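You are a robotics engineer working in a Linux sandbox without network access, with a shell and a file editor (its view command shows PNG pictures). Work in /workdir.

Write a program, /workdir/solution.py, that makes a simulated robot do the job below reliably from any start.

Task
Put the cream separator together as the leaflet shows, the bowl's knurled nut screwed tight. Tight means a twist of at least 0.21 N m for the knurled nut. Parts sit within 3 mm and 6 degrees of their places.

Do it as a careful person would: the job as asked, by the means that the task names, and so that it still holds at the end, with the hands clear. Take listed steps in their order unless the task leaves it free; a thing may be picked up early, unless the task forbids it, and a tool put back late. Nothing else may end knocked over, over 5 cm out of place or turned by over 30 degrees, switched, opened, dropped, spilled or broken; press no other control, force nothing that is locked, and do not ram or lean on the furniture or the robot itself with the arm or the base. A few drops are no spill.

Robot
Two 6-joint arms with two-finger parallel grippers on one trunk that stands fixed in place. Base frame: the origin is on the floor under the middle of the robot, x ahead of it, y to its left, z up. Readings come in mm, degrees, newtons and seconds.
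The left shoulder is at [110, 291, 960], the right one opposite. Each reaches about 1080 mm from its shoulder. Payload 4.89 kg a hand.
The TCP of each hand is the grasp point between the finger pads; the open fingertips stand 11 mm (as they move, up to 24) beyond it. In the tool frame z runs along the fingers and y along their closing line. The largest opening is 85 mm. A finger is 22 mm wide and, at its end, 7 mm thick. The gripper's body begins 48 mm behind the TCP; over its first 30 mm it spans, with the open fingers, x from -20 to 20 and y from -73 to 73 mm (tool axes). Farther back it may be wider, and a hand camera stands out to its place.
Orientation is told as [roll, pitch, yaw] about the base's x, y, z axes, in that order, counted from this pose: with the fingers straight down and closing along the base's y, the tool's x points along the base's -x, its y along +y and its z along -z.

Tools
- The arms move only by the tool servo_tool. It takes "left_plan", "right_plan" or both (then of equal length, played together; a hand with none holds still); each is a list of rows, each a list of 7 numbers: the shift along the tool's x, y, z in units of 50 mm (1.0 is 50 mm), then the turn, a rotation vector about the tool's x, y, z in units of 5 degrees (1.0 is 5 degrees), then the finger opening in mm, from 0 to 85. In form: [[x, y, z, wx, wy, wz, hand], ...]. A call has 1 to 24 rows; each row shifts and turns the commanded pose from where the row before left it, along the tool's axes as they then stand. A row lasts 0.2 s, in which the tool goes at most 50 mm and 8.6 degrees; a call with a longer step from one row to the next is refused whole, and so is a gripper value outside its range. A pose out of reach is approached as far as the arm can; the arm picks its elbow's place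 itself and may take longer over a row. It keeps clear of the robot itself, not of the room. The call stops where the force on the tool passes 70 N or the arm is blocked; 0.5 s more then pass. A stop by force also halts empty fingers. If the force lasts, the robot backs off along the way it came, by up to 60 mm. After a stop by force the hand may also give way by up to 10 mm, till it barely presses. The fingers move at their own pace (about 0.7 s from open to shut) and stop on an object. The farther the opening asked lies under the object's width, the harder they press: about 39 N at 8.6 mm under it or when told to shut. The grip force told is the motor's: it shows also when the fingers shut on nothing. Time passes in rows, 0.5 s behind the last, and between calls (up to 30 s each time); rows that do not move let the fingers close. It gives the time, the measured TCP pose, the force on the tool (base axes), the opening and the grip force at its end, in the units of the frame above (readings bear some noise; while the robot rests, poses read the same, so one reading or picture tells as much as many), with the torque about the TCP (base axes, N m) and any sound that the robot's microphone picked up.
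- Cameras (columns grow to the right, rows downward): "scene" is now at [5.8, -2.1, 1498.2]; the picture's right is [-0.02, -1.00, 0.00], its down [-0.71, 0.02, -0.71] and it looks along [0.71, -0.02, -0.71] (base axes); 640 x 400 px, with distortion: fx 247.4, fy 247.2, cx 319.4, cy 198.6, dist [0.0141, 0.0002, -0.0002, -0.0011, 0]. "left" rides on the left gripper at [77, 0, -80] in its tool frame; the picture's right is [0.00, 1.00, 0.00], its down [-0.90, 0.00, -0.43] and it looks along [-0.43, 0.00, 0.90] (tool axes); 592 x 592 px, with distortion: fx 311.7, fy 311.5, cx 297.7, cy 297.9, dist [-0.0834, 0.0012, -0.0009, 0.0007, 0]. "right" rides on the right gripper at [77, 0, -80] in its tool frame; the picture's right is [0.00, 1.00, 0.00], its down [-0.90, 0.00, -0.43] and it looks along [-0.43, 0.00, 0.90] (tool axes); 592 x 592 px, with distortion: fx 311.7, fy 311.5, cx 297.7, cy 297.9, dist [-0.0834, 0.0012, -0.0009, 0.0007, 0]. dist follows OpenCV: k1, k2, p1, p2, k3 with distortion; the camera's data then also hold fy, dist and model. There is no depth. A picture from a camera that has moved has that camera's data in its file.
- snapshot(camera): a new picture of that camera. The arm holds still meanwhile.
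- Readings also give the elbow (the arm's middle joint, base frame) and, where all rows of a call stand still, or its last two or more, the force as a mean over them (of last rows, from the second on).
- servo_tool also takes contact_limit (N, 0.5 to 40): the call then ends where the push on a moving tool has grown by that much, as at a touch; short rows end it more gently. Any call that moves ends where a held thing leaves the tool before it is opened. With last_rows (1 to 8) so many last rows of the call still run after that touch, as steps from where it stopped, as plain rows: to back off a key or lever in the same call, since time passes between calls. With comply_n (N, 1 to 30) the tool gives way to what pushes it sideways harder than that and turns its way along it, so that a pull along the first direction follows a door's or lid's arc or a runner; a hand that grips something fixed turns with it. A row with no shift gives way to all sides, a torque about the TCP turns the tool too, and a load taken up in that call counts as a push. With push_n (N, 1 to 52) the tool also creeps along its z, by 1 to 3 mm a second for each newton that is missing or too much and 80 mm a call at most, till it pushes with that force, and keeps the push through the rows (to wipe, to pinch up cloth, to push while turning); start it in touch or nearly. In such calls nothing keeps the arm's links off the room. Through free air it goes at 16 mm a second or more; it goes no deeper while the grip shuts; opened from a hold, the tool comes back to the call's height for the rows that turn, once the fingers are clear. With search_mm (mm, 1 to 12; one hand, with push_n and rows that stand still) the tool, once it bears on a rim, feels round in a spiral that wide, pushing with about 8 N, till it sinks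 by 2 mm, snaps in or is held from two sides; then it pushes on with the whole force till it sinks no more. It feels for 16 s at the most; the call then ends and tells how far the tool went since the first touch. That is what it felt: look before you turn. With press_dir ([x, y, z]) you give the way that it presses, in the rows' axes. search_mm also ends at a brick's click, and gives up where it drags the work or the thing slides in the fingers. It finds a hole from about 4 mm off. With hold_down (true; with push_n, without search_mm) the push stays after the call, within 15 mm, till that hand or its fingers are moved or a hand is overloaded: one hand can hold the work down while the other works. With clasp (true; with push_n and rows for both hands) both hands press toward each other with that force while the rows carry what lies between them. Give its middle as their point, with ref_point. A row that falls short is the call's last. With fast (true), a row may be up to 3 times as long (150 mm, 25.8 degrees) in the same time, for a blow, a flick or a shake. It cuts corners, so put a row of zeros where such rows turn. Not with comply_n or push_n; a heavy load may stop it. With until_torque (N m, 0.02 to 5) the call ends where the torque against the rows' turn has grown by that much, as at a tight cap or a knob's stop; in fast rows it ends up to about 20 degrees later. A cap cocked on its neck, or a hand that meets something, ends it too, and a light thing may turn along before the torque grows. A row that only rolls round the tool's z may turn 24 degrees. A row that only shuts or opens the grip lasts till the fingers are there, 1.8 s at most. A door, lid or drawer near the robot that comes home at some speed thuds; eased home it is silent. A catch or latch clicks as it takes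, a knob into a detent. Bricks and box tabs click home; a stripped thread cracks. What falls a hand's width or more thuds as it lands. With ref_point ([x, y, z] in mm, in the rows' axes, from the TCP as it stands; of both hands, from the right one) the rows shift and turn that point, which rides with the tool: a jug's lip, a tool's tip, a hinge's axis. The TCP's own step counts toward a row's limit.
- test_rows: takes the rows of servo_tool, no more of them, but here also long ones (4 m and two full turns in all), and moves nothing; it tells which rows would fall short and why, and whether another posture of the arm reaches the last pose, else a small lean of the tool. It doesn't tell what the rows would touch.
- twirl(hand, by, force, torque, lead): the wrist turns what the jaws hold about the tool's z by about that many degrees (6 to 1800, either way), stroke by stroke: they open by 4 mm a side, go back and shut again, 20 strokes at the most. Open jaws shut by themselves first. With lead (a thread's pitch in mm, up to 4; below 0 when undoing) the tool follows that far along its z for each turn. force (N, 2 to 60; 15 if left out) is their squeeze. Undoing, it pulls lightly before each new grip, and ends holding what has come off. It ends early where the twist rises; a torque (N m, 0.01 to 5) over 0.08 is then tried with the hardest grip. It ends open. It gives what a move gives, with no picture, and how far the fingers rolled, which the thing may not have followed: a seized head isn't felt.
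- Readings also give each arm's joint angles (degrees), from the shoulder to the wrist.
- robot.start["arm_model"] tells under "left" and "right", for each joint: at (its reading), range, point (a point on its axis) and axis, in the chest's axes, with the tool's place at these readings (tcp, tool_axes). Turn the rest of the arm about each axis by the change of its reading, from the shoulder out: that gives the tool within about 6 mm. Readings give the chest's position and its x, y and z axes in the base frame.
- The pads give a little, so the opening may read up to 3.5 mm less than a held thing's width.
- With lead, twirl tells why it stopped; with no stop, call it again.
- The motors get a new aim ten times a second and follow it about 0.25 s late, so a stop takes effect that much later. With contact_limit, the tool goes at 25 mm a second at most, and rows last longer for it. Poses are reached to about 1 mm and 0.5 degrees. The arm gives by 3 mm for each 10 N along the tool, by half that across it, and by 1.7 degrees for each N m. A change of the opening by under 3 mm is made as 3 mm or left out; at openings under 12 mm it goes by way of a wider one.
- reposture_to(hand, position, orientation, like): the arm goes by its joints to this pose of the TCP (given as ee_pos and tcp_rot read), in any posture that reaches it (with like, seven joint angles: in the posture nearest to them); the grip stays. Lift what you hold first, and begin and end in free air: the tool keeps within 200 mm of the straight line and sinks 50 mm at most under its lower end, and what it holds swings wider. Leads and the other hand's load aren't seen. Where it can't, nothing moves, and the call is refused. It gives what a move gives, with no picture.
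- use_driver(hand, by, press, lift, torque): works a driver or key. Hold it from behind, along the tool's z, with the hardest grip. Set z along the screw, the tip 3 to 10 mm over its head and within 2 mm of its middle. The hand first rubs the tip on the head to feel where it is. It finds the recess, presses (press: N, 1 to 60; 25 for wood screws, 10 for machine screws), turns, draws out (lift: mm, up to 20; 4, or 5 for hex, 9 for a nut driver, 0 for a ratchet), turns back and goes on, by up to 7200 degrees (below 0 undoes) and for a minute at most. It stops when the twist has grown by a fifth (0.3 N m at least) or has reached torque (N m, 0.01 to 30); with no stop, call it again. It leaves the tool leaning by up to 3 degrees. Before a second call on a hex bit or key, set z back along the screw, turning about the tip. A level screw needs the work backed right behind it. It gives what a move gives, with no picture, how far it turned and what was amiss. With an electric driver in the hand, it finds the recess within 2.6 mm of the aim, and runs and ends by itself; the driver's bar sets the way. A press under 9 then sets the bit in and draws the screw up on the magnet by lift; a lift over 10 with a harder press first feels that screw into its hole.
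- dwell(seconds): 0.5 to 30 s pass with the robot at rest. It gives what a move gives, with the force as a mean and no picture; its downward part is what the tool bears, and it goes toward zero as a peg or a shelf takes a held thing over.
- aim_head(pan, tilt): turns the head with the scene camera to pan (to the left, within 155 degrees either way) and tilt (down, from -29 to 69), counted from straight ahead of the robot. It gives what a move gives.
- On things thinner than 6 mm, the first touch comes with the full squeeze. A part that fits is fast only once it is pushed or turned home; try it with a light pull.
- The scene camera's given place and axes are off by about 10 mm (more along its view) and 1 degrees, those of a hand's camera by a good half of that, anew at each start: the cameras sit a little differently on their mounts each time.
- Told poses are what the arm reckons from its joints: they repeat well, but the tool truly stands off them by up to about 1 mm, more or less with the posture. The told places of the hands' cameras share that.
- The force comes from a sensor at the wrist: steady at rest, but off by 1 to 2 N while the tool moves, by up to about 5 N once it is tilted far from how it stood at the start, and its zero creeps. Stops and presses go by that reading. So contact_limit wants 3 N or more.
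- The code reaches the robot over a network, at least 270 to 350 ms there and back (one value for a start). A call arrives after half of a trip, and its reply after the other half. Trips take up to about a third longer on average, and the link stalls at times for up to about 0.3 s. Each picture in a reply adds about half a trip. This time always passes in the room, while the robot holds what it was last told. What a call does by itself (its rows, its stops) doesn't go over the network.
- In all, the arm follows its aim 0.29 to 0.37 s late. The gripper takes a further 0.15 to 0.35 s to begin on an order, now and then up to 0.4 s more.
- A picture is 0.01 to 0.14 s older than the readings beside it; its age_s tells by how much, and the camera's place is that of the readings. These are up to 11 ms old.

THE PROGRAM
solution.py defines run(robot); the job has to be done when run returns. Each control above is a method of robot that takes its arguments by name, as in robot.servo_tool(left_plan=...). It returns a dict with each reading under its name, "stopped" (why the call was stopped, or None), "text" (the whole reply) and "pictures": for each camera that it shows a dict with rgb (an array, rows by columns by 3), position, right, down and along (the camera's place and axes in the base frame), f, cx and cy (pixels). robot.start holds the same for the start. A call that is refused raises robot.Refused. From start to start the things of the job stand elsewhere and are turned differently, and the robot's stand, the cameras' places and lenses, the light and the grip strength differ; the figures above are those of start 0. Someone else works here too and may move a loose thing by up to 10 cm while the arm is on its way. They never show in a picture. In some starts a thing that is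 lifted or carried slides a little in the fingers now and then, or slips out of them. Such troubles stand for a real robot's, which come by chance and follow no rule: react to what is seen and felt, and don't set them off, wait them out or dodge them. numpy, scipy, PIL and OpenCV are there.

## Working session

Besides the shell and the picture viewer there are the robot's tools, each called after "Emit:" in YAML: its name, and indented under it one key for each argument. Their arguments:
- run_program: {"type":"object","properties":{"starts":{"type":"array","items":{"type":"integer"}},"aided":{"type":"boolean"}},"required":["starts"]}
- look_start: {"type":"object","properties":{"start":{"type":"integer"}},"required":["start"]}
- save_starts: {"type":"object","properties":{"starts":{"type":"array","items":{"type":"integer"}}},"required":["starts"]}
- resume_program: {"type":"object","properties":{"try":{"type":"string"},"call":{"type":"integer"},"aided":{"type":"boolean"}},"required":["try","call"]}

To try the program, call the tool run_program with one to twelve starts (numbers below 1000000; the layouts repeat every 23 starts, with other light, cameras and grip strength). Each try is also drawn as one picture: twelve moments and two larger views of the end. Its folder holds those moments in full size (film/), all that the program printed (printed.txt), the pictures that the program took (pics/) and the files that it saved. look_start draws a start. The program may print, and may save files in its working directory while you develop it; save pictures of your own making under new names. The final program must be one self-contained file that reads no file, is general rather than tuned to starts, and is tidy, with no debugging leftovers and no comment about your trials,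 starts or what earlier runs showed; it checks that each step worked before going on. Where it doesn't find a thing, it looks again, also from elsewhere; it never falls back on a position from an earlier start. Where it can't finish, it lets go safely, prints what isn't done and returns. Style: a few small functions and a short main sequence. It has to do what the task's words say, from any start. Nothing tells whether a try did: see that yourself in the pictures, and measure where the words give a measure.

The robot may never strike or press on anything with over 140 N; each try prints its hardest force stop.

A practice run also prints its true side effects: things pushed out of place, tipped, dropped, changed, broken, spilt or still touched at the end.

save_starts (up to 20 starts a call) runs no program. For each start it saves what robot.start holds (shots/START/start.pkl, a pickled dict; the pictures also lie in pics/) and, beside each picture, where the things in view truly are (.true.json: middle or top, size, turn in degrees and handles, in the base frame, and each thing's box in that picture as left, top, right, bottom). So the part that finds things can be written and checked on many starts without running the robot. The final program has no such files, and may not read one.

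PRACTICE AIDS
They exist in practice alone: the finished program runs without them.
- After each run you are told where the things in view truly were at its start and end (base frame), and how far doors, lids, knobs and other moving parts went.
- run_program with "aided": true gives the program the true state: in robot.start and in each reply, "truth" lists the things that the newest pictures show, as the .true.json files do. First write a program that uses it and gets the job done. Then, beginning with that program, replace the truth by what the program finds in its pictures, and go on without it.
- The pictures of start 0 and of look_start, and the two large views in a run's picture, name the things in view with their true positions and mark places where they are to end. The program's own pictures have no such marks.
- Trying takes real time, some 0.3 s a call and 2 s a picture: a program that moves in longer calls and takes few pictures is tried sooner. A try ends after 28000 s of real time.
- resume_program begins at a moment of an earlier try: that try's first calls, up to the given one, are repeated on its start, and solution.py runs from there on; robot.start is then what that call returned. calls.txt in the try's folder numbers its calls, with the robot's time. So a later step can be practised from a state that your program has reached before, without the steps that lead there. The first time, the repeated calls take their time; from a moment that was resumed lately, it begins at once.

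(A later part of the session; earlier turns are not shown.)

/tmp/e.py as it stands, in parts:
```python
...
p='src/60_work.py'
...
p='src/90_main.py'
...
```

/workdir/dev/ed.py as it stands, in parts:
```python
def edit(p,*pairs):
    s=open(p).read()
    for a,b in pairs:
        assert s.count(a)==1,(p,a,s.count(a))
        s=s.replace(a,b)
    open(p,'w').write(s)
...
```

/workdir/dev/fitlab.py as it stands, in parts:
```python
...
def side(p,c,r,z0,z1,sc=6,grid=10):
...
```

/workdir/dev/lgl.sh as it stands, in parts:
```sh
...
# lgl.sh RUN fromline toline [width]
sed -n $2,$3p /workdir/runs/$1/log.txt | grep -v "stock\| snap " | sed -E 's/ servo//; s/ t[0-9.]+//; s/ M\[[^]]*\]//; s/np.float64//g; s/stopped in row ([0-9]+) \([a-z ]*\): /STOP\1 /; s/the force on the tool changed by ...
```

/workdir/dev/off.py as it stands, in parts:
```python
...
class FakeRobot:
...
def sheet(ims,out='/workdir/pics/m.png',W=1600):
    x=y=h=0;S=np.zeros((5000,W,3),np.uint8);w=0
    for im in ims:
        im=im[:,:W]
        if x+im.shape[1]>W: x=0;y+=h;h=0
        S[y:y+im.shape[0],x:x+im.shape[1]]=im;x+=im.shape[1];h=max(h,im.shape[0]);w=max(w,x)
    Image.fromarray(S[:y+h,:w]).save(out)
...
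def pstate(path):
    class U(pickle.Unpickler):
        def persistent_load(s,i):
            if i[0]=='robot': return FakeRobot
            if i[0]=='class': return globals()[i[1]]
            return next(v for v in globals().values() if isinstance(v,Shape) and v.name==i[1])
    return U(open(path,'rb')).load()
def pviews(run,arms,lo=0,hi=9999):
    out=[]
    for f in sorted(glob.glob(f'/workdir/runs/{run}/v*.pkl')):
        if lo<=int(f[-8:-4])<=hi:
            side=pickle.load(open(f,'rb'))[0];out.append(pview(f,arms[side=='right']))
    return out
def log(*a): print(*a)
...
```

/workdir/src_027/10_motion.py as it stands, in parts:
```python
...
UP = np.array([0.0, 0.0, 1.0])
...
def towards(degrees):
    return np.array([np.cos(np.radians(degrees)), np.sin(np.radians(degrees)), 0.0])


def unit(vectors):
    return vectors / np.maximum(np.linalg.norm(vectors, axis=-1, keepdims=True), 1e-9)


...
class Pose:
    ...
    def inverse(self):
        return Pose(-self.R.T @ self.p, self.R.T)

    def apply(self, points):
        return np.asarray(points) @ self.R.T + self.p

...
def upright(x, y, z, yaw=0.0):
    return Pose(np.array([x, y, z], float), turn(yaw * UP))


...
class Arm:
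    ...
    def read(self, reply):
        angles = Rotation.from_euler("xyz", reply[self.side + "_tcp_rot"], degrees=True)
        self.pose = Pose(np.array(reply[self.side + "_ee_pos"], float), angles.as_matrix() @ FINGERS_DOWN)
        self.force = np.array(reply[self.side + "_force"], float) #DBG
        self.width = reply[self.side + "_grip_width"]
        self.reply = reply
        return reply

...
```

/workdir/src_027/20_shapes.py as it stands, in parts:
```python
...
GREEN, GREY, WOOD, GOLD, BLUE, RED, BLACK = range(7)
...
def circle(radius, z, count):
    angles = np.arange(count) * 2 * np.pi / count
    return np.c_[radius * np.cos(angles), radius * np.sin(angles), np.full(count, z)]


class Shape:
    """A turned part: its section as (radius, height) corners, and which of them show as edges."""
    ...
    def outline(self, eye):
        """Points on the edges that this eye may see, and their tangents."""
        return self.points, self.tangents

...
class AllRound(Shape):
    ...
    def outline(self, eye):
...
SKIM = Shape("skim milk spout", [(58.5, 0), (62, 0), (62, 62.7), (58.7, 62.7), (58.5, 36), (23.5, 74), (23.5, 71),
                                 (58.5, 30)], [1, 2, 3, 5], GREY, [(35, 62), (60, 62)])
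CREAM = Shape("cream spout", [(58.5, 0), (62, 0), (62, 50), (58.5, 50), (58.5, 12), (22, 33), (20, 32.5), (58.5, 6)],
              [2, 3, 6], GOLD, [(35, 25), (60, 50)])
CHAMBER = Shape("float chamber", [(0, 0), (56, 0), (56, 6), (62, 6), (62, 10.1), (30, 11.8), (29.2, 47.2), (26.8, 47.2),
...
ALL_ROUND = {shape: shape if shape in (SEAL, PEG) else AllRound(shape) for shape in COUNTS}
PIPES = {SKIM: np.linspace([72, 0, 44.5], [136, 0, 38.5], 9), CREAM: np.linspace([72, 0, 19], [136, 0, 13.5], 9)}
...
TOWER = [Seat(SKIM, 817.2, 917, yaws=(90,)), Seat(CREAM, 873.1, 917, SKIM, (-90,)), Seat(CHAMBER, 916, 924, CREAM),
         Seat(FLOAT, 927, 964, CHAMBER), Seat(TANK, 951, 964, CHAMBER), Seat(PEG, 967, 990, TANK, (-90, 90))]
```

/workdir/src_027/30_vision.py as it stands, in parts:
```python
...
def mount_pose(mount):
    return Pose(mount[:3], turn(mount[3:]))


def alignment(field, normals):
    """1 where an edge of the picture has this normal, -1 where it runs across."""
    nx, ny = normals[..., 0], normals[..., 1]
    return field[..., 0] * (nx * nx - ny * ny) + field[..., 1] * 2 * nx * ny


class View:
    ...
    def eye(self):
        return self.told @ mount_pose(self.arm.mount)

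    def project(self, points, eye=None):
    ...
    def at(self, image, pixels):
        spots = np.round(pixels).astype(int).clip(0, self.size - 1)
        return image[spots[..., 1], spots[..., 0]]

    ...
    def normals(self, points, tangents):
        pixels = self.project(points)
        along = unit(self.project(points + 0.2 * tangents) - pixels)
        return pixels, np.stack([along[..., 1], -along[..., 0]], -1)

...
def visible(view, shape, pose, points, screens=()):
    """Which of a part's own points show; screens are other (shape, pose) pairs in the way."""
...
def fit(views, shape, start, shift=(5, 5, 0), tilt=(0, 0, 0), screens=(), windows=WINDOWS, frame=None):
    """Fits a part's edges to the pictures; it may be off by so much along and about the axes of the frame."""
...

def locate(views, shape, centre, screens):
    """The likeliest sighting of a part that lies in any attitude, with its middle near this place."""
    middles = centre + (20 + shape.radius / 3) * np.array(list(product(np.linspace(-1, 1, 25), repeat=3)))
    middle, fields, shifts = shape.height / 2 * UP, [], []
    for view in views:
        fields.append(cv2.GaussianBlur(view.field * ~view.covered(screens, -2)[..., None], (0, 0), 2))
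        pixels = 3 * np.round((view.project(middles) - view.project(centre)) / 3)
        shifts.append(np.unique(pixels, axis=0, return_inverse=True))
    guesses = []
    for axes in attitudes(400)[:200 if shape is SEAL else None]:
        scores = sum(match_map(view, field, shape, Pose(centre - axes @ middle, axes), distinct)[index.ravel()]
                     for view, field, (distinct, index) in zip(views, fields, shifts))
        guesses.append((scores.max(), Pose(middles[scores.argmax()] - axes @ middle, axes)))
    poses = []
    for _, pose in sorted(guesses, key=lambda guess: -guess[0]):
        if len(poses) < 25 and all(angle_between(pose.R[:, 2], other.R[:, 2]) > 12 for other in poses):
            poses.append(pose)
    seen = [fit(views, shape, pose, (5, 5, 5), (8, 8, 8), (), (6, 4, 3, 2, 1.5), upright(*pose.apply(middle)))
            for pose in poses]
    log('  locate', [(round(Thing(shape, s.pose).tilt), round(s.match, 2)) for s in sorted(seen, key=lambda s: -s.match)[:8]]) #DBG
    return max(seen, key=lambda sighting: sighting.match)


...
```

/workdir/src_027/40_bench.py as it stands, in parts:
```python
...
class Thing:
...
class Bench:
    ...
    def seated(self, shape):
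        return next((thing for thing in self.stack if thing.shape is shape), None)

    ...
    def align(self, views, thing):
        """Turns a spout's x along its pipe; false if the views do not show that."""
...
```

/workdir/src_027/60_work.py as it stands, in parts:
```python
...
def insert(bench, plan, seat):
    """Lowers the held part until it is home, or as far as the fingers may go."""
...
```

View /workdir/pics/m.png

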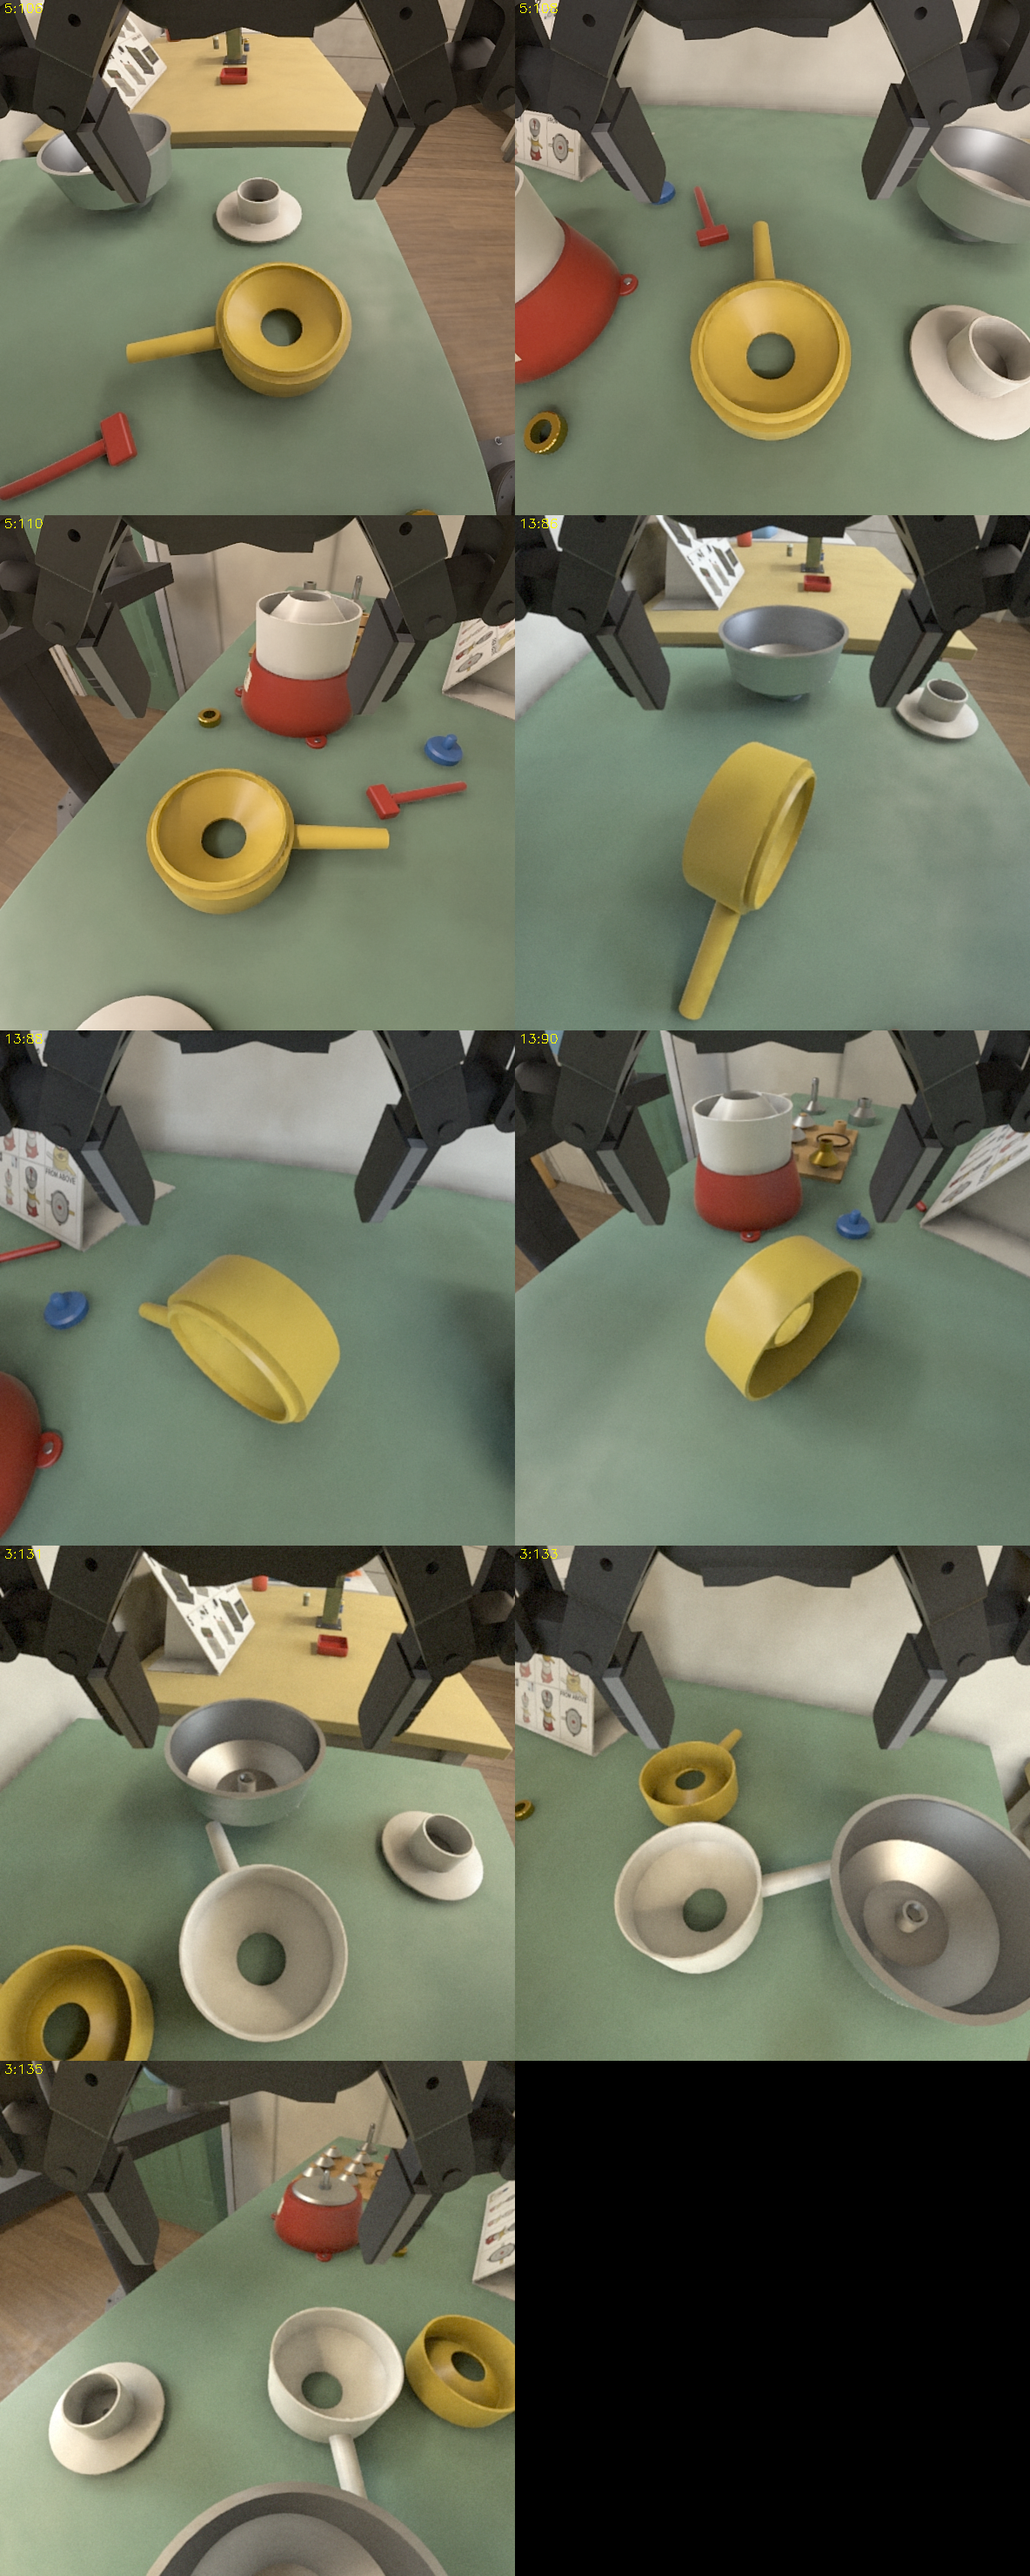

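```bash
cd /workdir; cat > dev/t_prof.py <<'E'
exec(open('/workdir/dev/off.py').read())
def prof(run,state,ns,centre,top,H,R):
    arms,bench,_=pstate(f'/workdir/runs/{run}/state_{state:04d}.pkl')
    V=[v for n in ns for v in pviews(run,arms,n,n)]
    def score(c,r,z):
        P=circle(r,0,120)+np.r_[c,top-z];T=unit(np.cross(UP,circle(r,0,120)));s=[]
        for v in V:
            px,n=v.normals(P,T)
            g=np.linalg.norm(cv2.remap(v.image,(px+.7*n).astype(np.float32)[None],None,cv2.INTER_CUBIC)-cv2.remap(v.image,(px-.7*n).astype(np.float32)[None],None,cv2.INTER_CUBIC),axis=2)[0]
            s.append((np.sqrt(np.minimum(g,25))*np.maximum(alignment(unit(v.at(v.field,px)),n),0)).mean())
        return np.mean(s)
    rs=np.arange(15,R,.4);zs=np.arange(-3,H,.6)
    M=np.array([[score(centre,r,z) for r in rs] for z in zs])
    pk=(M==ndimage.maximum_filter(M,3))&(M>0.45*M.max())
    print(run,[(round(rs[j],1),round(zs[i],1),round(M[i,j],2)) for i,j in np.argwhere(pk)])
    return cv2.applyColorMap(cv2.resize((255*M/M.max()).astype(np.uint8),None,fx=4,fy=6),cv2.COLORMAP_JET)[...,::-1]
print(glob.glob('/workdir/runs/027_start5/state*'),glob.glob('/workdir/runs/027_start3/state*'))
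a=prof('027_start5',35,(106,108,110,129,131,133),np.array([778,-290])-40*towards(14)[:2],790,54,66)
b=prof('027_start3',35,(131,133,135),np.array([936.1,-358.1]),814,77,66)
sheet([a,b])
E
python3 dev/t_prof.py | sed 's/np.float[0-9]*//g'
```

```text
['/workdir/runs/027_start5/state_0079.pkl', '/workdir/runs/027_start5/state_0271.pkl', '/workdir/runs/027_start5/state_0303.pkl', '/workdir/runs/027_start5/state_0133.pkl', '/workdir/runs/027_start5/state_0384.pkl', '/workdir/runs/027_start5/state_0476.pkl', '/workdir/runs/027_start5/state_0451.pkl', '/workdir/runs/027_start5/state_0205.pkl', '/workdir/runs/027_start5/state_0418.pkl', '/workdir/runs/027_start5/state_0336.pkl', '/workdir/runs/027_start5/state_0173.pkl', '/workdir/runs/027_start5/state_0238.pkl', '/workdir/runs/027_start5/state_0053.pkl', '/workdir/runs/027_start5/state_0035.pkl'] ['/workdir/runs/027_start3/state_0167.pkl', '/workdir/runs/027_start3/state_0284.pkl', '/workdir/runs/027_start3/state_0147.pkl', '/workdir/runs/027_start3/state_0135.pkl', '/workdir/runs/027_start3/state_0264.pkl', '/workdir/runs/027_start3/state_0219.pkl', '/workdir/runs/027_start3/state_0251.pkl', '/workdir/runs/027_start3/state_0052.pkl', '/workdir/runs/027_start3/state_0232.pkl', '/workdir/runs/027_start3/state_0035.pkl', '/workdir/runs/027_start3/state_0338.pkl']
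027_start5 [((52.6), (-3.0), (3.89)), ((54.6), (-1.2), (4.06)), ((51.8), (0.0), (3.93)), ((53.8), (2.4), (3.77)), ((56.6), (2.4), (3.7)), ((51.4), (6.0), (3.45)), ((56.6), (6.0), (3.63)), ((61.8), (7.2), (4.47)), ((53.0), (8.4), (3.53)), ((55.8), (12.6), (3.31)), ((60.2), (17.4), (3.02)), ((63.4), (22.2), (2.98)), ((20.6), (32.4), (4.92)), ((63.0), (39.0), (2.34))]
027_start3 [((60.2), (-3.0), (4.58)), ((61.4), (-2.4), (4.81)), ((61.8), (-0.6), (4.81)), ((57.4), (13.2), (2.69)), ((57.8), (15.0), (2.68)), ((57.4), (16.8), (2.67)), ((63.8), (19.2), (2.31)), ((63.4), (21.6), (2.37)), ((63.8), (22.8), (2.38)), ((63.4), (29.4), (2.5)), ((59.0), (30.6), (2.52)), ((63.4), (31.8), (2.49)), ((63.8), (34.2), (2.44)), ((63.8), (37.8), (2.49)), ((65.0), (40.8), (2.48)), ((65.4), (42.0), (2.47)), ((65.0), (47.4), (2.31)), ((65.0), (48.6), (2.32)), ((64.2), (50.4), (2.34)), ((63.8), (54.6), (2.44)), ((61.8), (60.0), (2.29)), ((63.4), (60.0), (2.31)), ((63.0), (61.8), (2.3)), ((23.4), (72.0), (4.9))]
```

View /workdir/pics/m.png

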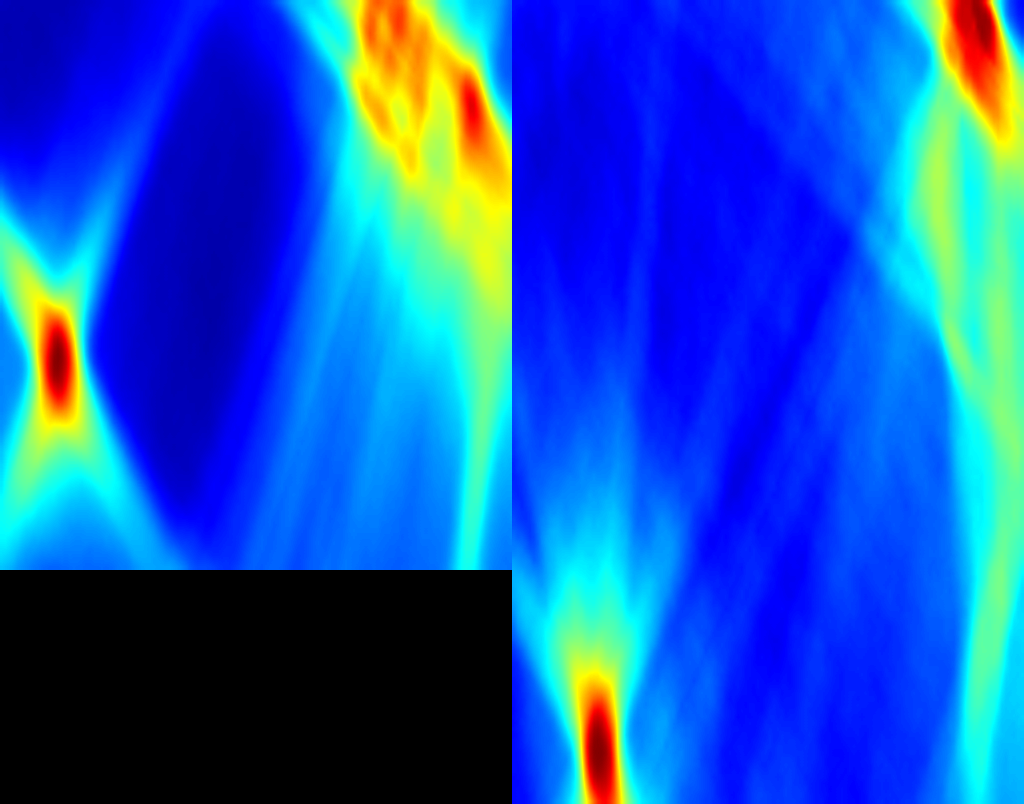

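```bash
cd /workdir; python3 - <<'E'
import sys; sys.path.insert(0,'dev')
from ed import edit
edit('src/20_shapes.py',('''CREAM = Shape("cream spout", [(58.5, 0), (62, 0), (62, 50), (58.5, 50), (58.5, 12), (22, 33), (20, 32.5), (58.5, 6)],
              [2, 3, 6], GOLD, [(35, 25), (60, 50)])''','''CREAM = Shape("cream spout", [(51.8, 0), (54.8, 0), (56.8, 2.4), (56.8, 7), (62, 7), (62, 50), (58.5, 50), (58.5, 12),
                              (22, 33), (20, 32.5), (51.8, 7)], [5, 6, 9], GOLD, [(35, 25), (60, 50)])'''))
E
cat > dev/t_loc.py <<'E'
exec(open('/workdir/dev/off.py').read())
from multiprocessing import Pool
C=[('027_start5',79,(106,108,110),CREAM,(761,-293,779)),('027_start13',35,(86,88,90),CREAM,(909,-153,799)),('027_start13',35,(98,100,102),CREAM,(947,-176,791)),
('027_start19',35,(119,122,124),CREAM,(1052,-43,792)),('027_start19',35,(142,144,146),CREAM,(1062,-41,795)),('027_start3',52,(131,133,135),SKIM,(946,-371,797))]
def one(k):
    run,st,ns,shape,place=C[k]
    arms,bench,_=pstate(f'/workdir/runs/{run}/state_{st:04d}.pkl')
    bench.loose=[t for t in bench.loose if t.shape is not shape]
    V=[v for n in ns for v in pviews(run,arms,n,n)]
    seen=locate(V,ALL_ROUND[shape],np.array(place,float),bench.things);t=Thing(shape,seen.pose)
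    print(run,t.middle,round(t.tilt),round(seen.match,2),round(seen.colour,2),bench.align(V,t))
    ims=[]
    for v in V:
        im=cv2.resize(v.rgb,None,fx=2,fy=2,interpolation=cv2.INTER_CUBIC);im=(255*(im/255)**.7).astype(np.uint8)
        sh=ALL_ROUND[shape];P=sh.outline(t.pose.inverse().apply(v.eye.p))[0];P=np.vstack([P[visible(v,sh,t.pose,P)],PIPES[shape]]);U=v.project(t.pose.apply(P))
        for u in U: cv2.circle(im,tuple(int(x) for x in((u+.5)*2-.5).round()),1,(0,0,255),-1)
        a=np.clip(U.min(0)-8,0,560).astype(int)*2;b=np.clip(U.max(0)+8,30,592).astype(int)*2
        ims.append(im[a[1]:b[1],a[0]:b[0]][::-1,::-1])
    return ims
with Pool(6) as p: R=p.map(one,range(len(C)))
sheet(R[0]+R[1]+R[3]+R[5])
E
nproc; time OMP_NUM_THREADS=1 python3 dev/t_loc.py | sed 's/np.float[0-9]*//g'
```

```text
2
  locate [(90, (0.73)), (88, (0.34)), (90, (0.28)), (99, (0.25)), (100, (0.23)), (102, (0.21)), (76, (0.21)), (85, (0.2))]
  pipe cream spout 167.4 by -162.9 0.76
027_start19 [1040.75  -42.18  802.74] 90 0.73 0.82 True
  locate [(180, (0.74)), (1, (0.46)), (166, (0.3)), (171, (0.29)), (168, (0.28)), (14, (0.26)), (163, (0.26)), (11, (0.25))]
  pipe skim milk spout 140.1 by -164.0 0.89
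027_start3 [ 935.97 -358.19  777.09] 180 0.74 1.0 True
  locate [(86, (0.34)), (88, (0.31)), (93, (0.28)), (102, (0.27)), (96, (0.25)), (78, (0.22)), (101, (0.2)), (87, (0.18))]
  pipe cream spout 166.8 by -163.4 0.37
027_start19 [1042.98  -41.4   796.69] 86 0.34 0.85 True
  locate [(180, (0.72)), (173, (0.44)), (169, (0.43)), (168, (0.42)), (166, (0.38)), (166, (0.37)), (1, (0.34)), (12, (0.33))]
  pipe cream spout 141.4 by 127.0 0.89
027_start5 [ 739.09 -299.07  765.1 ] 180 0.72 0.78 True
  locate [(87, (0.28)), (88, (0.2)), (100, (0.19)), (99, (0.17)), (83, (0.17)), (102, (0.14)), (96, (0.13)), (86, (0.13))]
  pipe cream spout 100.2 by -20.7 0.77
027_start13 [ 946.34 -191.56  796.93] 87 0.28 0.79 True
real	1m28.224s
user	2m38.067s
sys	0m3.156s
```

View /workdir/pics/m.png

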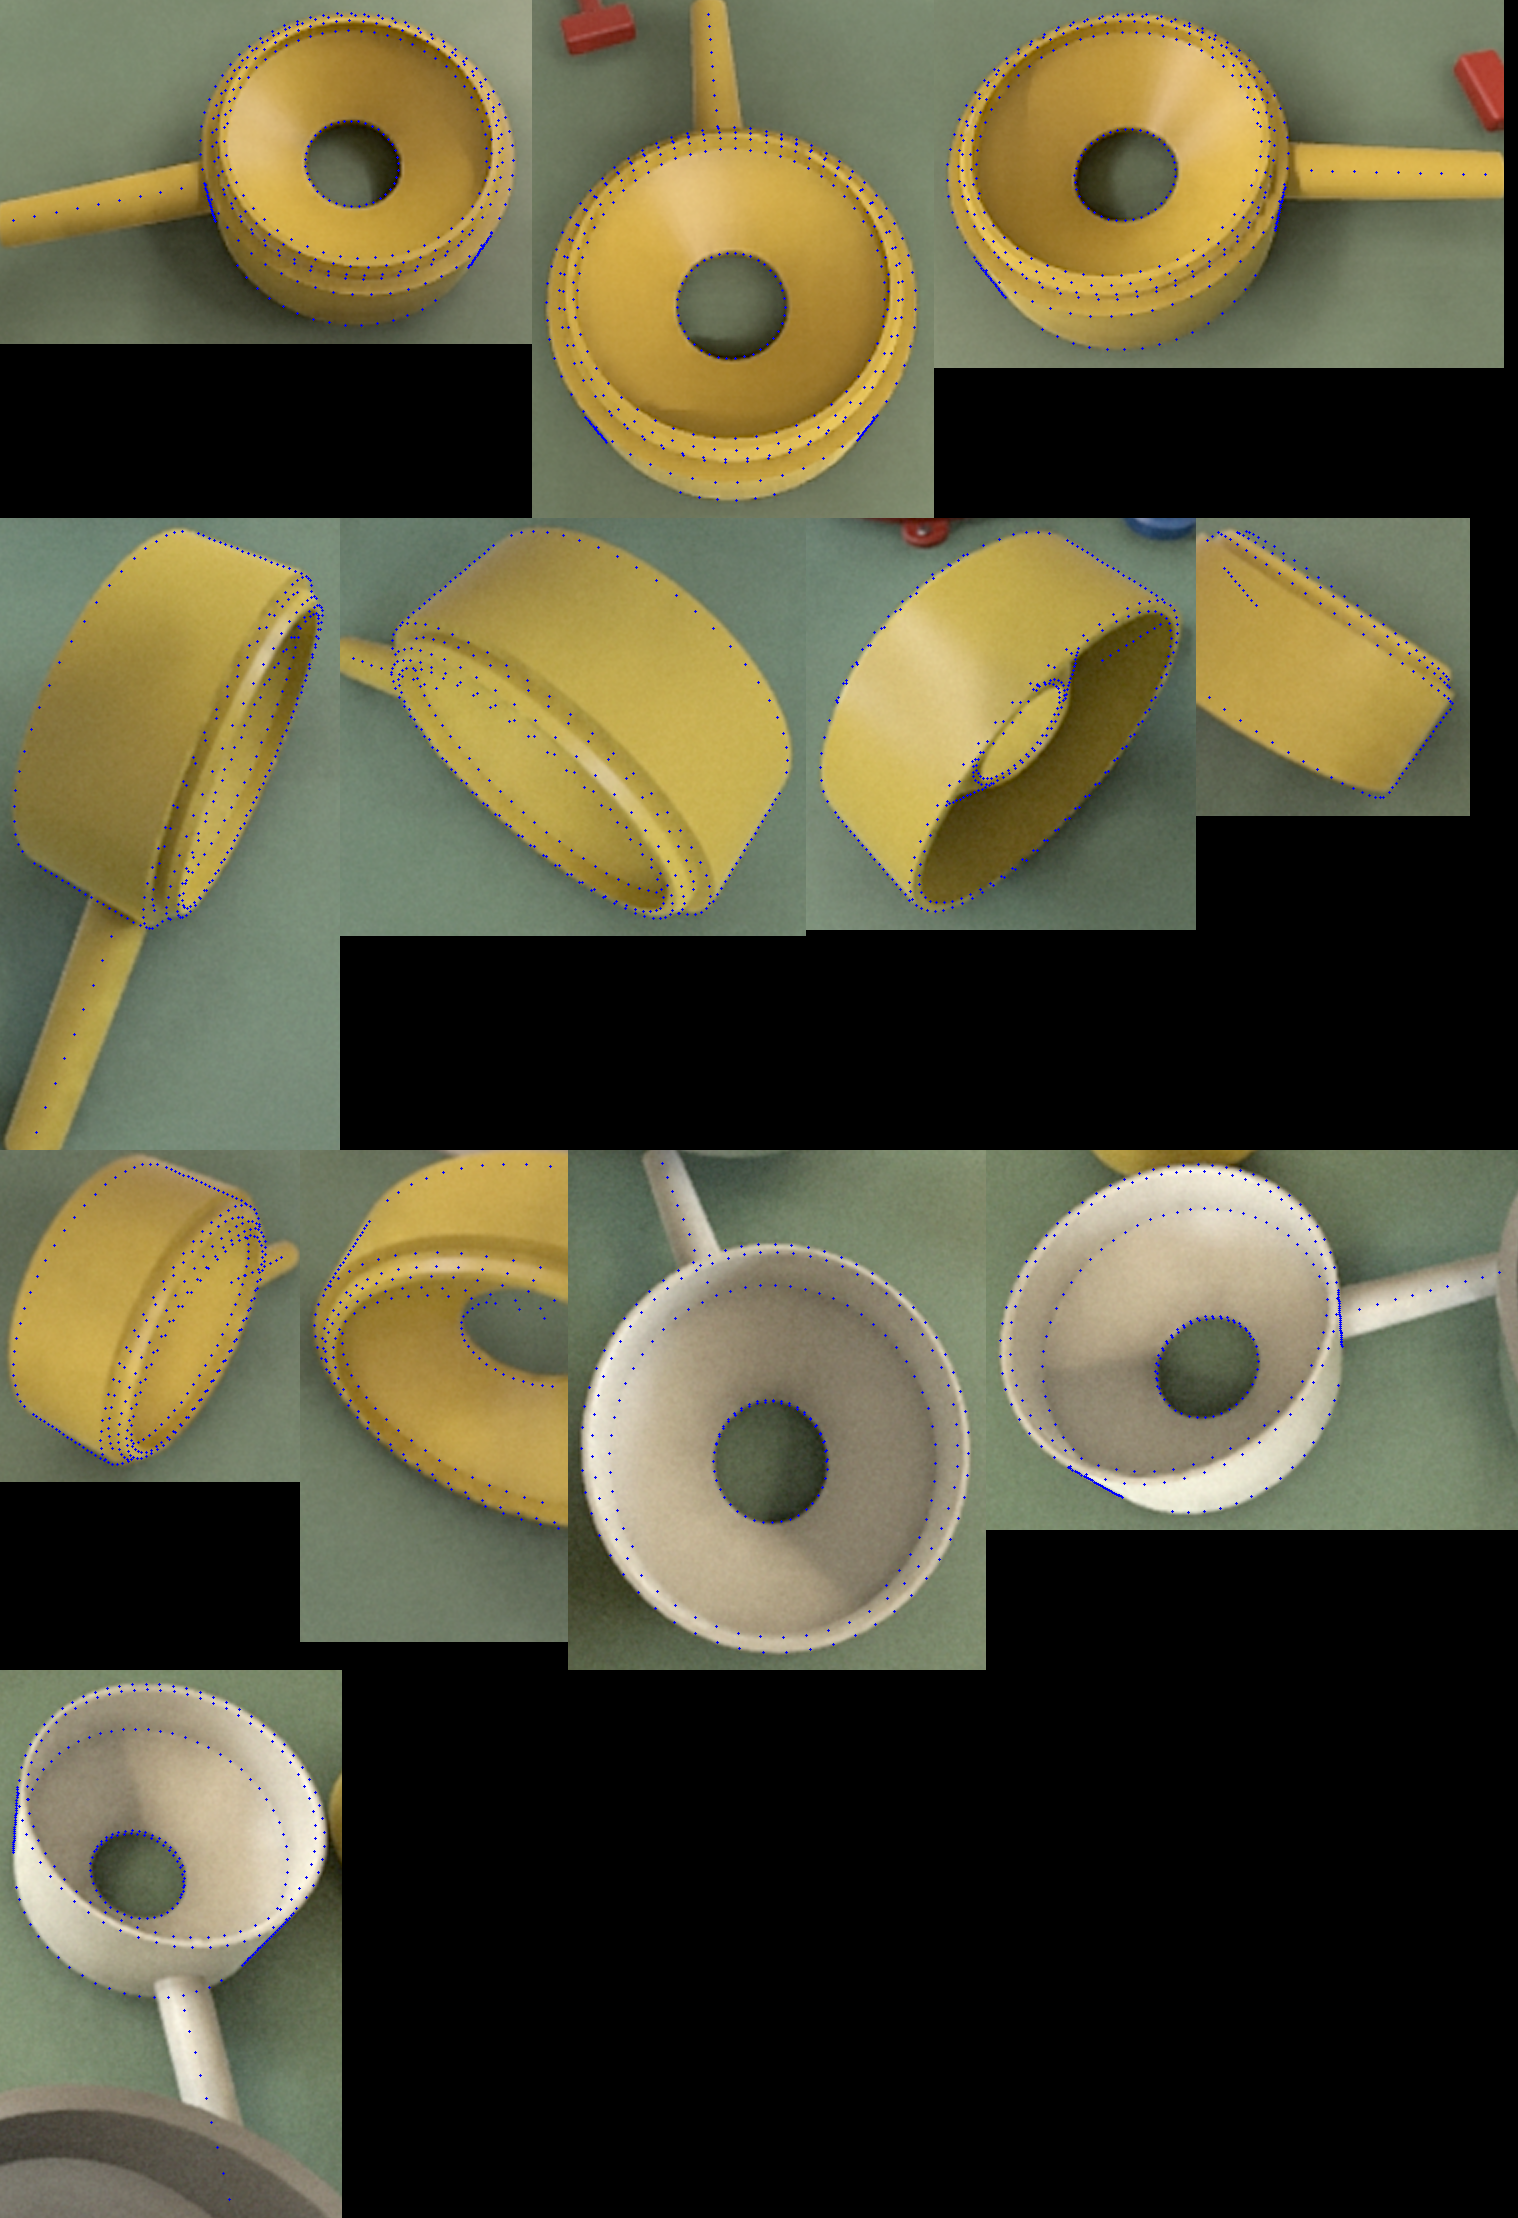

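```bash
cd /workdir; python3 - <<'E'
import sys; sys.path.insert(0,'dev')
from ed import edit
edit('src/30_vision.py',('''def locate(views, shape, centre, screens):''','''def polish(views, shape, poses, screens=()):
    """The best fit from these poses; while it is poor, it is tried again from a little way off."""
    def fitted(pose):
        frame = upright(*pose.apply(shape.height / 2 * UP))
        return fit(views, shape, pose, (5, 5, 5), (8, 8, 8), screens, (6, 4, 3, 2, 1.5), frame)

    best, seen = 0, max(map(fitted, poses), key=lambda sighting: sighting.match)
    while best + 0.02 < seen.match < 0.65:
        best, nearby = seen.match, [seen.pose @ mount_pose(4 * step) for step in np.r_[np.eye(6)[:5], -np.eye(6)[:5]]]
        seen = max(seen, *map(fitted, nearby), key=lambda sighting: sighting.match)
    return seen


def locate(views, shape, centre, screens):'''),
('''    seen = [fit(views, shape, pose, (5, 5, 5), (8, 8, 8), (), (6, 4, 3, 2, 1.5), upright(*pose.apply(middle)))
            for pose in poses]
    log('  locate', [(round(Thing(shape, s.pose).tilt), round(s.match, 2)) for s in sorted(seen, key=lambda s: -s.match)[:8]]) #DBG
    return max(seen, key=lambda sighting: sighting.match)
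''','''    return polish(views, shape, poses)
'''))
E
sed -i 's/^with Pool(6) as p: R=p.map(one,range(len(C)))/with Pool(2) as p: R=p.map(one,[1,2,3,4])/; s/^sheet(.*/sheet(R[1]+R[2])/; s/bench.align(V,t))/bench.align(V,t),flush=True)/' dev/t_loc.py; time OMP_NUM_THREADS=1 python3 dev/t_loc.py | sed 's/np.float[0-9]*//g'
cat > dev/t_cock.py <<'E'
exec(open('/workdir/dev/off.py').read())
from multiprocessing import Pool
def cases(run):
    L=open(f'/workdir/runs/{run}/log.txt').read().split('\n');out=[];pend=[]
    for i,l in enumerate(L):
        m=re.match(r'  #(\d+) snap',L[i-1])
        if l.startswith('  pipe') and m and 'contact_limit' in L[i-2]: pend.append(int(m[1]))
        m=re.match(r'=== build_up (.*) state at call (\d+)',l)
        if m: out+=[(run,n,int(m[2]),m[1]) for n in pend[-2:] if 'tank' in m[1] or 'cream' in m[1]];pend=[]
    return out
def one(c):
    run,n,st,name=c
    try: arms,bench,_=pstate(f'/workdir/runs/{run}/state_{st:04d}.pkl')
    except Exception as e: return str(e)
    V=pviews(run,arms,n,n);o=f'{run} {n} {name[:5]} {V[0].arm.side[0]}';t0=time.time()
    for seat in TOWER[:3]:
        t=bench.seated(seat.shape)
        if not t: continue
        scr=[x for x in bench.stack if x is not t and x.shape.radius>60]
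        a=fit(V,ALL_ROUND[t.shape],t.pose,(2,2,0),screens=scr)
        s=polish(V,ALL_ROUND[t.shape],[t.pose],scr)
        o+=f' | {t.shape.name[:5]} {a.match:.2f} -> {s.match:.2f} sh {s.share:.2f} tilt {Thing(t.shape,s.pose).tilt:.1f} z {s.pose.p[2]-seat.height:.1f}'
    return o+f' {time.time()-t0:.0f}s'
C=sum([cases(r) for r in ['027_start1','027_start6','027_start2','027_start9','027_start21','025_start23','025_start24','025_start28']],[])
with Pool(2) as p:
    for o in p.imap(one,C): print(o,flush=True)
E
OMP_NUM_THREADS=1 python3 dev/t_cock.py
```

```text
  pipe cream spout 68.6 by -19.9 0.85
027_start13 [ 903.64 -165.1   802.52] 90 0.68 0.86 True
  pipe cream spout 99.3 by -33.9 0.88
027_start13 [ 943.57 -189.7   802.97] 90 0.66 0.78 True
  pipe cream spout 167.4 by -162.9 0.76
027_start19 [1040.75  -42.18  802.74] 90 0.73 0.82 True
  pipe cream spout 167.4 by -161.0 0.4
027_start19 [1041.32  -41.68  802.  ] 90 0.75 0.83 True
027_start1 121 cream l | skim  0.88 -> 0.91 sh 0.29 tilt 0.4 z -1.3 | cream 0.67 -> 0.71 sh 0.61 tilt 0.2 z -0.9 0s
027_start1 125 cream r | skim  0.85 -> 0.83 sh 0.40 tilt 0.2 z 0.7 | cream 0.57 -> 0.56 sh 0.90 tilt 0.2 z 1.6 5s
027_start1 264 milk  l | skim  0.92 -> 0.91 sh 0.32 tilt 0.9 z -0.8 | cream 0.59 -> 0.80 sh 0.17 tilt 2.0 z -2.5 | float 0.16 -> 0.29 sh 0.40 tilt 7.5 z -1.3 3s
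027_start1 268 milk  r | skim  0.85 -> 0.83 sh 0.25 tilt 0.8 z -1.8 | cream 0.56 -> 0.66 sh 0.24 tilt 4.2 z 1.3 | float 0.34 -> 0.49 sh 0.40 tilt 4.6 z 1.3 2s
027_start6 175 cream l | skim  0.86 -> 0.85 sh 0.33 tilt 0.4 z -0.1 | cream 0.77 -> 0.80 sh 0.86 tilt 0.1 z 0.2 0s
027_start6 179 cream r | skim  0.80 -> 0.81 sh 0.37 tilt 0.6 z 0.6 | cream 0.58 -> 0.57 sh 0.88 tilt 0.1 z -0.1 2s
027_start6 692 milk  l | skim  0.91 -> 0.92 sh 0.35 tilt 0.7 z -0.8 | cream 0.54 -> 0.64 sh 0.70 tilt 6.4 z 2.7 | float 0.08 -> 0.49 sh 0.70 tilt 8.1 z 0.3 8s
027_start6 696 milk  r | skim  0.87 -> 0.89 sh 0.25 tilt 0.3 z -0.9 | cream 0.40 -> 0.62 sh 0.29 tilt 6.4 z 1.5 | float 0.31 -> 0.56 sh 0.41 tilt 6.6 z 3.0 7s
027_start2 123 cream l | skim  0.90 -> 0.93 sh 0.31 tilt 0.9 z -1.4 | cream 0.63 -> 0.65 sh 0.47 tilt 0.3 z -0.5 2s
027_start2 127 cream r | skim  0.81 -> 0.86 sh 0.40 tilt 0.3 z 1.2 | cream 0.60 -> 0.58 sh 0.86 tilt 0.1 z -0.1 2s
027_start2 405 milk  l | skim  0.87 -> 0.93 sh 0.33 tilt 0.6 z -1.0 | cream 0.91 -> 0.96 sh 0.16 tilt 1.8 z -2.4 | float 0.79 -> 0.72 sh 0.13 tilt 1.1 z 0.5 1s
027_start2 409 milk  r | skim  0.94 -> 1.00 sh 0.17 tilt 0.1 z -0.0 | cream 0.87 -> 0.87 sh 0.14 tilt 0.1 z -0.7 | float 0.47 -> 0.50 sh 0.37 tilt 0.3 z -0.4 3s
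027_start9 94 cream l | skim  0.89 -> 0.91 sh 0.31 tilt 0.5 z -0.8 | cream 0.74 -> 0.76 sh 0.77 tilt 0.1 z -0.3 0s
027_start9 98 cream r | skim  0.77 -> 0.74 sh 0.43 tilt 0.3 z 0.8 | cream 0.58 -> 0.60 sh 0.92 tilt 0.1 z 0.1 2s
027_start9 162 milk  l | skim  0.92 -> 0.89 sh 0.26 tilt 0.2 z -0.4 | cream 0.91 -> 0.92 sh 0.17 tilt 0.1 z -1.1 | float 0.36 -> 0.62 sh 0.34 tilt 1.3 z -3.0 4s
027_start9 166 milk  r | skim  0.83 -> 0.86 sh 0.31 tilt 1.0 z -1.4 | cream 0.89 -> 0.88 sh 0.24 tilt 0.1 z -0.5 | float 0.50 -> 0.45 sh 0.43 tilt 0.3 z 0.0 3s
027_start21 133 cream l | skim  0.84 -> 0.93 sh 0.29 tilt 0.6 z -1.1 | cream 0.72 -> 0.75 sh 0.70 tilt 0.1 z -0.6 0s
027_start21 137 cream r | skim  0.82 -> 0.80 sh 0.41 tilt 0.1 z 1.7 | cream 0.60 -> 0.60 sh 0.94 tilt 0.3 z 0.8 3s
027_start21 241 milk  l | skim  0.87 -> 0.88 sh 0.28 tilt 0.3 z -0.8 | cream 0.82 -> 1.00 sh 0.07 tilt 1.6 z 0.1 | float 0.36 -> 0.66 sh 0.30 tilt 1.5 z -3.4 4s
027_start21 245 milk  r | skim  0.86 -> 0.85 sh 0.32 tilt 0.7 z -1.4 | cream 0.85 -> 0.86 sh 0.26 tilt 0.4 z -0.5 | float 0.49 -> 0.52 sh 0.52 tilt 0.1 z 0.6 2s
real	1m7.143s
user	1m54.457s
sys	0m1.729s
```

```bash
cd /workdir; grep -n "put \|sits\|MISHAP\|DROP\|FOUND\|TRUE\|hold \|located\|plan \|nudge\|^nut\|twirl" runs/027_start15/log.txt | sed -E 's/np.float64//g; s/ M\[[^]]*\]//' | awk '/DROP knurled/{f=1} f' | cut -c1-260 | head -44
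```

```text
396:DROP knurled nut 0.34 [880.59  94.45 837.4 ]
398:MISHAP the hand lost its load or did not get through
409:FOUND knurled nut [([918.0, 149.0, 746.2], 0)] cpu 2
410:TRUE []
412:plan knurled nut left 0 9.999999999999993 [0. 0. 0.] -> -30.106444846982516 [ 0.  0. -0.] [749.95  49.1  912.8 ] 0 cost 2 31.6
422:hold knurled nut [ 0.63 -0.02 -0.15] [ 0.1  -0.83  0.  ] 0.53 1.0 0.91
426:hold knurled nut [ 0.19 -0.21 -0.08] [-0.09  0.12 -0.  ] 0.52 1.0 0.93
430:put knurled nut [750.13  48.8  908.66] over seat -4.1 short -4 [ 1.7 -1.4  0.1]
436:sits knurled nut [ 0.2  -0.39  0.05] [-0.28 -0.58  0.01] 0.28 0.33 1.0
439:sits knurled nut [-0.03 -0.05 -5.13] [-0.57  0.16 -0.02] 0.22 0.71 1.0
442:sits knurled nut [-0.01  0.42 -5.65] [ 0.81  0.83 -0.02] 0.29 0.83 1.0
443:MISHAP the knurled nut does not sit right
457:located knurled nut [749.83  49.56 909.8 ] 179 [749.73  49.49 915.99] 0.55 0.65 1.0
458:FOUND knurled nut [([749.8, 49.6, 909.8], 179)] cpu 8
459:TRUE []
461:MISHAP there is no way to take the knurled nut
474:located knurled nut [748.99  49.13 910.14] 179 [748.93  49.19 916.33] 0.5 0.53 1.0
475:FOUND knurled nut [([749.0, 49.1, 910.1], 179)] cpu 7
476:TRUE []
478:nudge knurled nut right 34.250949318327834 [ -0. -45.  -0.] [710.29  63.29 930.6 ] [736.72  17.5  930.6 ]
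495:located knurled nut [748.81  49.51 910.93] 4 [748.81  49.51 904.73] 0.49 0.54 1.0
496:FOUND knurled nut [([748.8, 49.5, 910.9], 0)] cpu 8
497:TRUE []
499:plan knurled nut right 0 29.999999999999993 [0. 0. 0.] -> 29.893555153017438 [0. 0. 0.] [749.95  49.1  912.8 ] 0 cost 12 31.6
510:hold knurled nut [ 0.76  0.5  -0.2 ] [ 0.14 -0.21  0.  ] 0.47 1.0 0.87
514:hold knurled nut [ 0.59  0.27 -0.83] [ 0.33 -0.55 -0.  ] 0.56 1.0 0.87
518:put knurled nut [750.67  49.33 909.09] over seat -3.7 short -4 [1.  0.  1.5]
524:sits knurled nut [ 0.19  0.03 -5.58] [-0.91  0.99  0.  ] 0.25 0.92 1.0
527:sits knurled nut [ 0.16 -0.61 -4.94] [-3.04 -0.22 -0.02] 0.36 0.92 1.0
539:nut [750.85  48.63 911.91] [ 1.4  -0.25 -0.  ] 0.21 0.07 False
542:  #374 twirl l t1004.1 [748.8, 44.7, 942.9] [-0.1, -0.4, -28.5] F[1.3, -1.1, -0.3] w0.0 g24.3 {'hand': 'left', 'by': 840, 'lead': 1.5, 'torque': 0.35} the jaws are shut, and hold nothing ['fingers rolled: 0.0', 'strokes: 0']
546:nut [749.84  48.66 909.51] [ 0.32 -0.15  0.  ] 0.14 0.08 False
549:  #380 twirl l t1015.8 [749.4, 46.2, 942.8] [0.0, 0.0, -28.6] F[1.1, -0.5, -0.1] w0.0 g24.2 {'hand': 'left', 'by': 840, 'lead': 1.5, 'torque': 0.35} the grip shut on nothing ['fingers rolled: 0.0', 'strokes: 0']
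553:nut [750.2   48.82 910.66] [0.16 0.43 0.  ] 0.12 0.07 False
556:  #386 twirl l t1027.5 [749.1, 45.3, 943.1] [-0.3, 0.0, -28.6] F[0.7, -0.4, 0.2] w0.0 g21.8 {'hand': 'left', 'by': 840, 'lead': 1.5, 'torque': 0.35} the grip shut on nothing ['fingers rolled: 0.0', 'strokes: 0']
560:nut [750.59  49.07 909.86] [-0.03  0.95  0.  ] 0.11 0.07 False
563:  #392 twirl l t1040.3 [749.0, 46.5, 943.1] [0.0, 0.0, -28.6] F[1.4, -0.6, -0.8] w0.0 g24.9 {'hand': 'left', 'by': 840, 'lead': 1.5, 'torque': 0.35} the jaws are shut, and hold nothing ['fingers rolled: 0.0', 'strokes: 0']
567:nut [750.28  48.99 908.8 ] [ 0.36  0.67 -0.  ] 0.15 0.09 False
570:  #398 twirl l t1053.1 [749.8, 47.4, 943.0] [0.0, 0.0, -28.5] F[1.5, -1.1, -0.7] w0.0 g23.7 {'hand': 'left', 'by': 840, 'lead': 1.5, 'torque': 0.35} the jaws are shut, and hold nothing ['fingers rolled: 0.0', 'strokes: 0']
574:nut [750.52  49.08 910.05] [-0.19  0.26 -0.  ] 0.13 0.08 False
580:  #407 twirl l t1070.0 [748.4, 45.3, 943.0] [0.1, -0.2, -28.5] F[1.3, -0.7, -0.4] w0.0 g21.0 {'hand': 'left', 'by': 840, 'lead': 1.5, 'torque': 0.35} the jaws are shut, and hold nothing ['fingers rolled: 0.0', 'strokes: 0']
584:nut [750.29  49.2  909.03] [-0.1   0.53  0.  ] 0.16 0.1 False
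588:  #414 twirl l t1084.4 [749.2, 46.4, 943.0] [0.0, 0.2, -28.5] F[1.5, -0.7, -0.2] w0.0 g20.6 {'hand': 'left', 'by': 840, 'lead': 1.5, 'torque': 0.35} the jaws are shut, and hold nothing ['fingers rolled: 0.0', 'strokes: 0']
592:nut [750.04  48.84 908.76] [-0.35  0.12 -0.  ] 0.22 0.08 False
```

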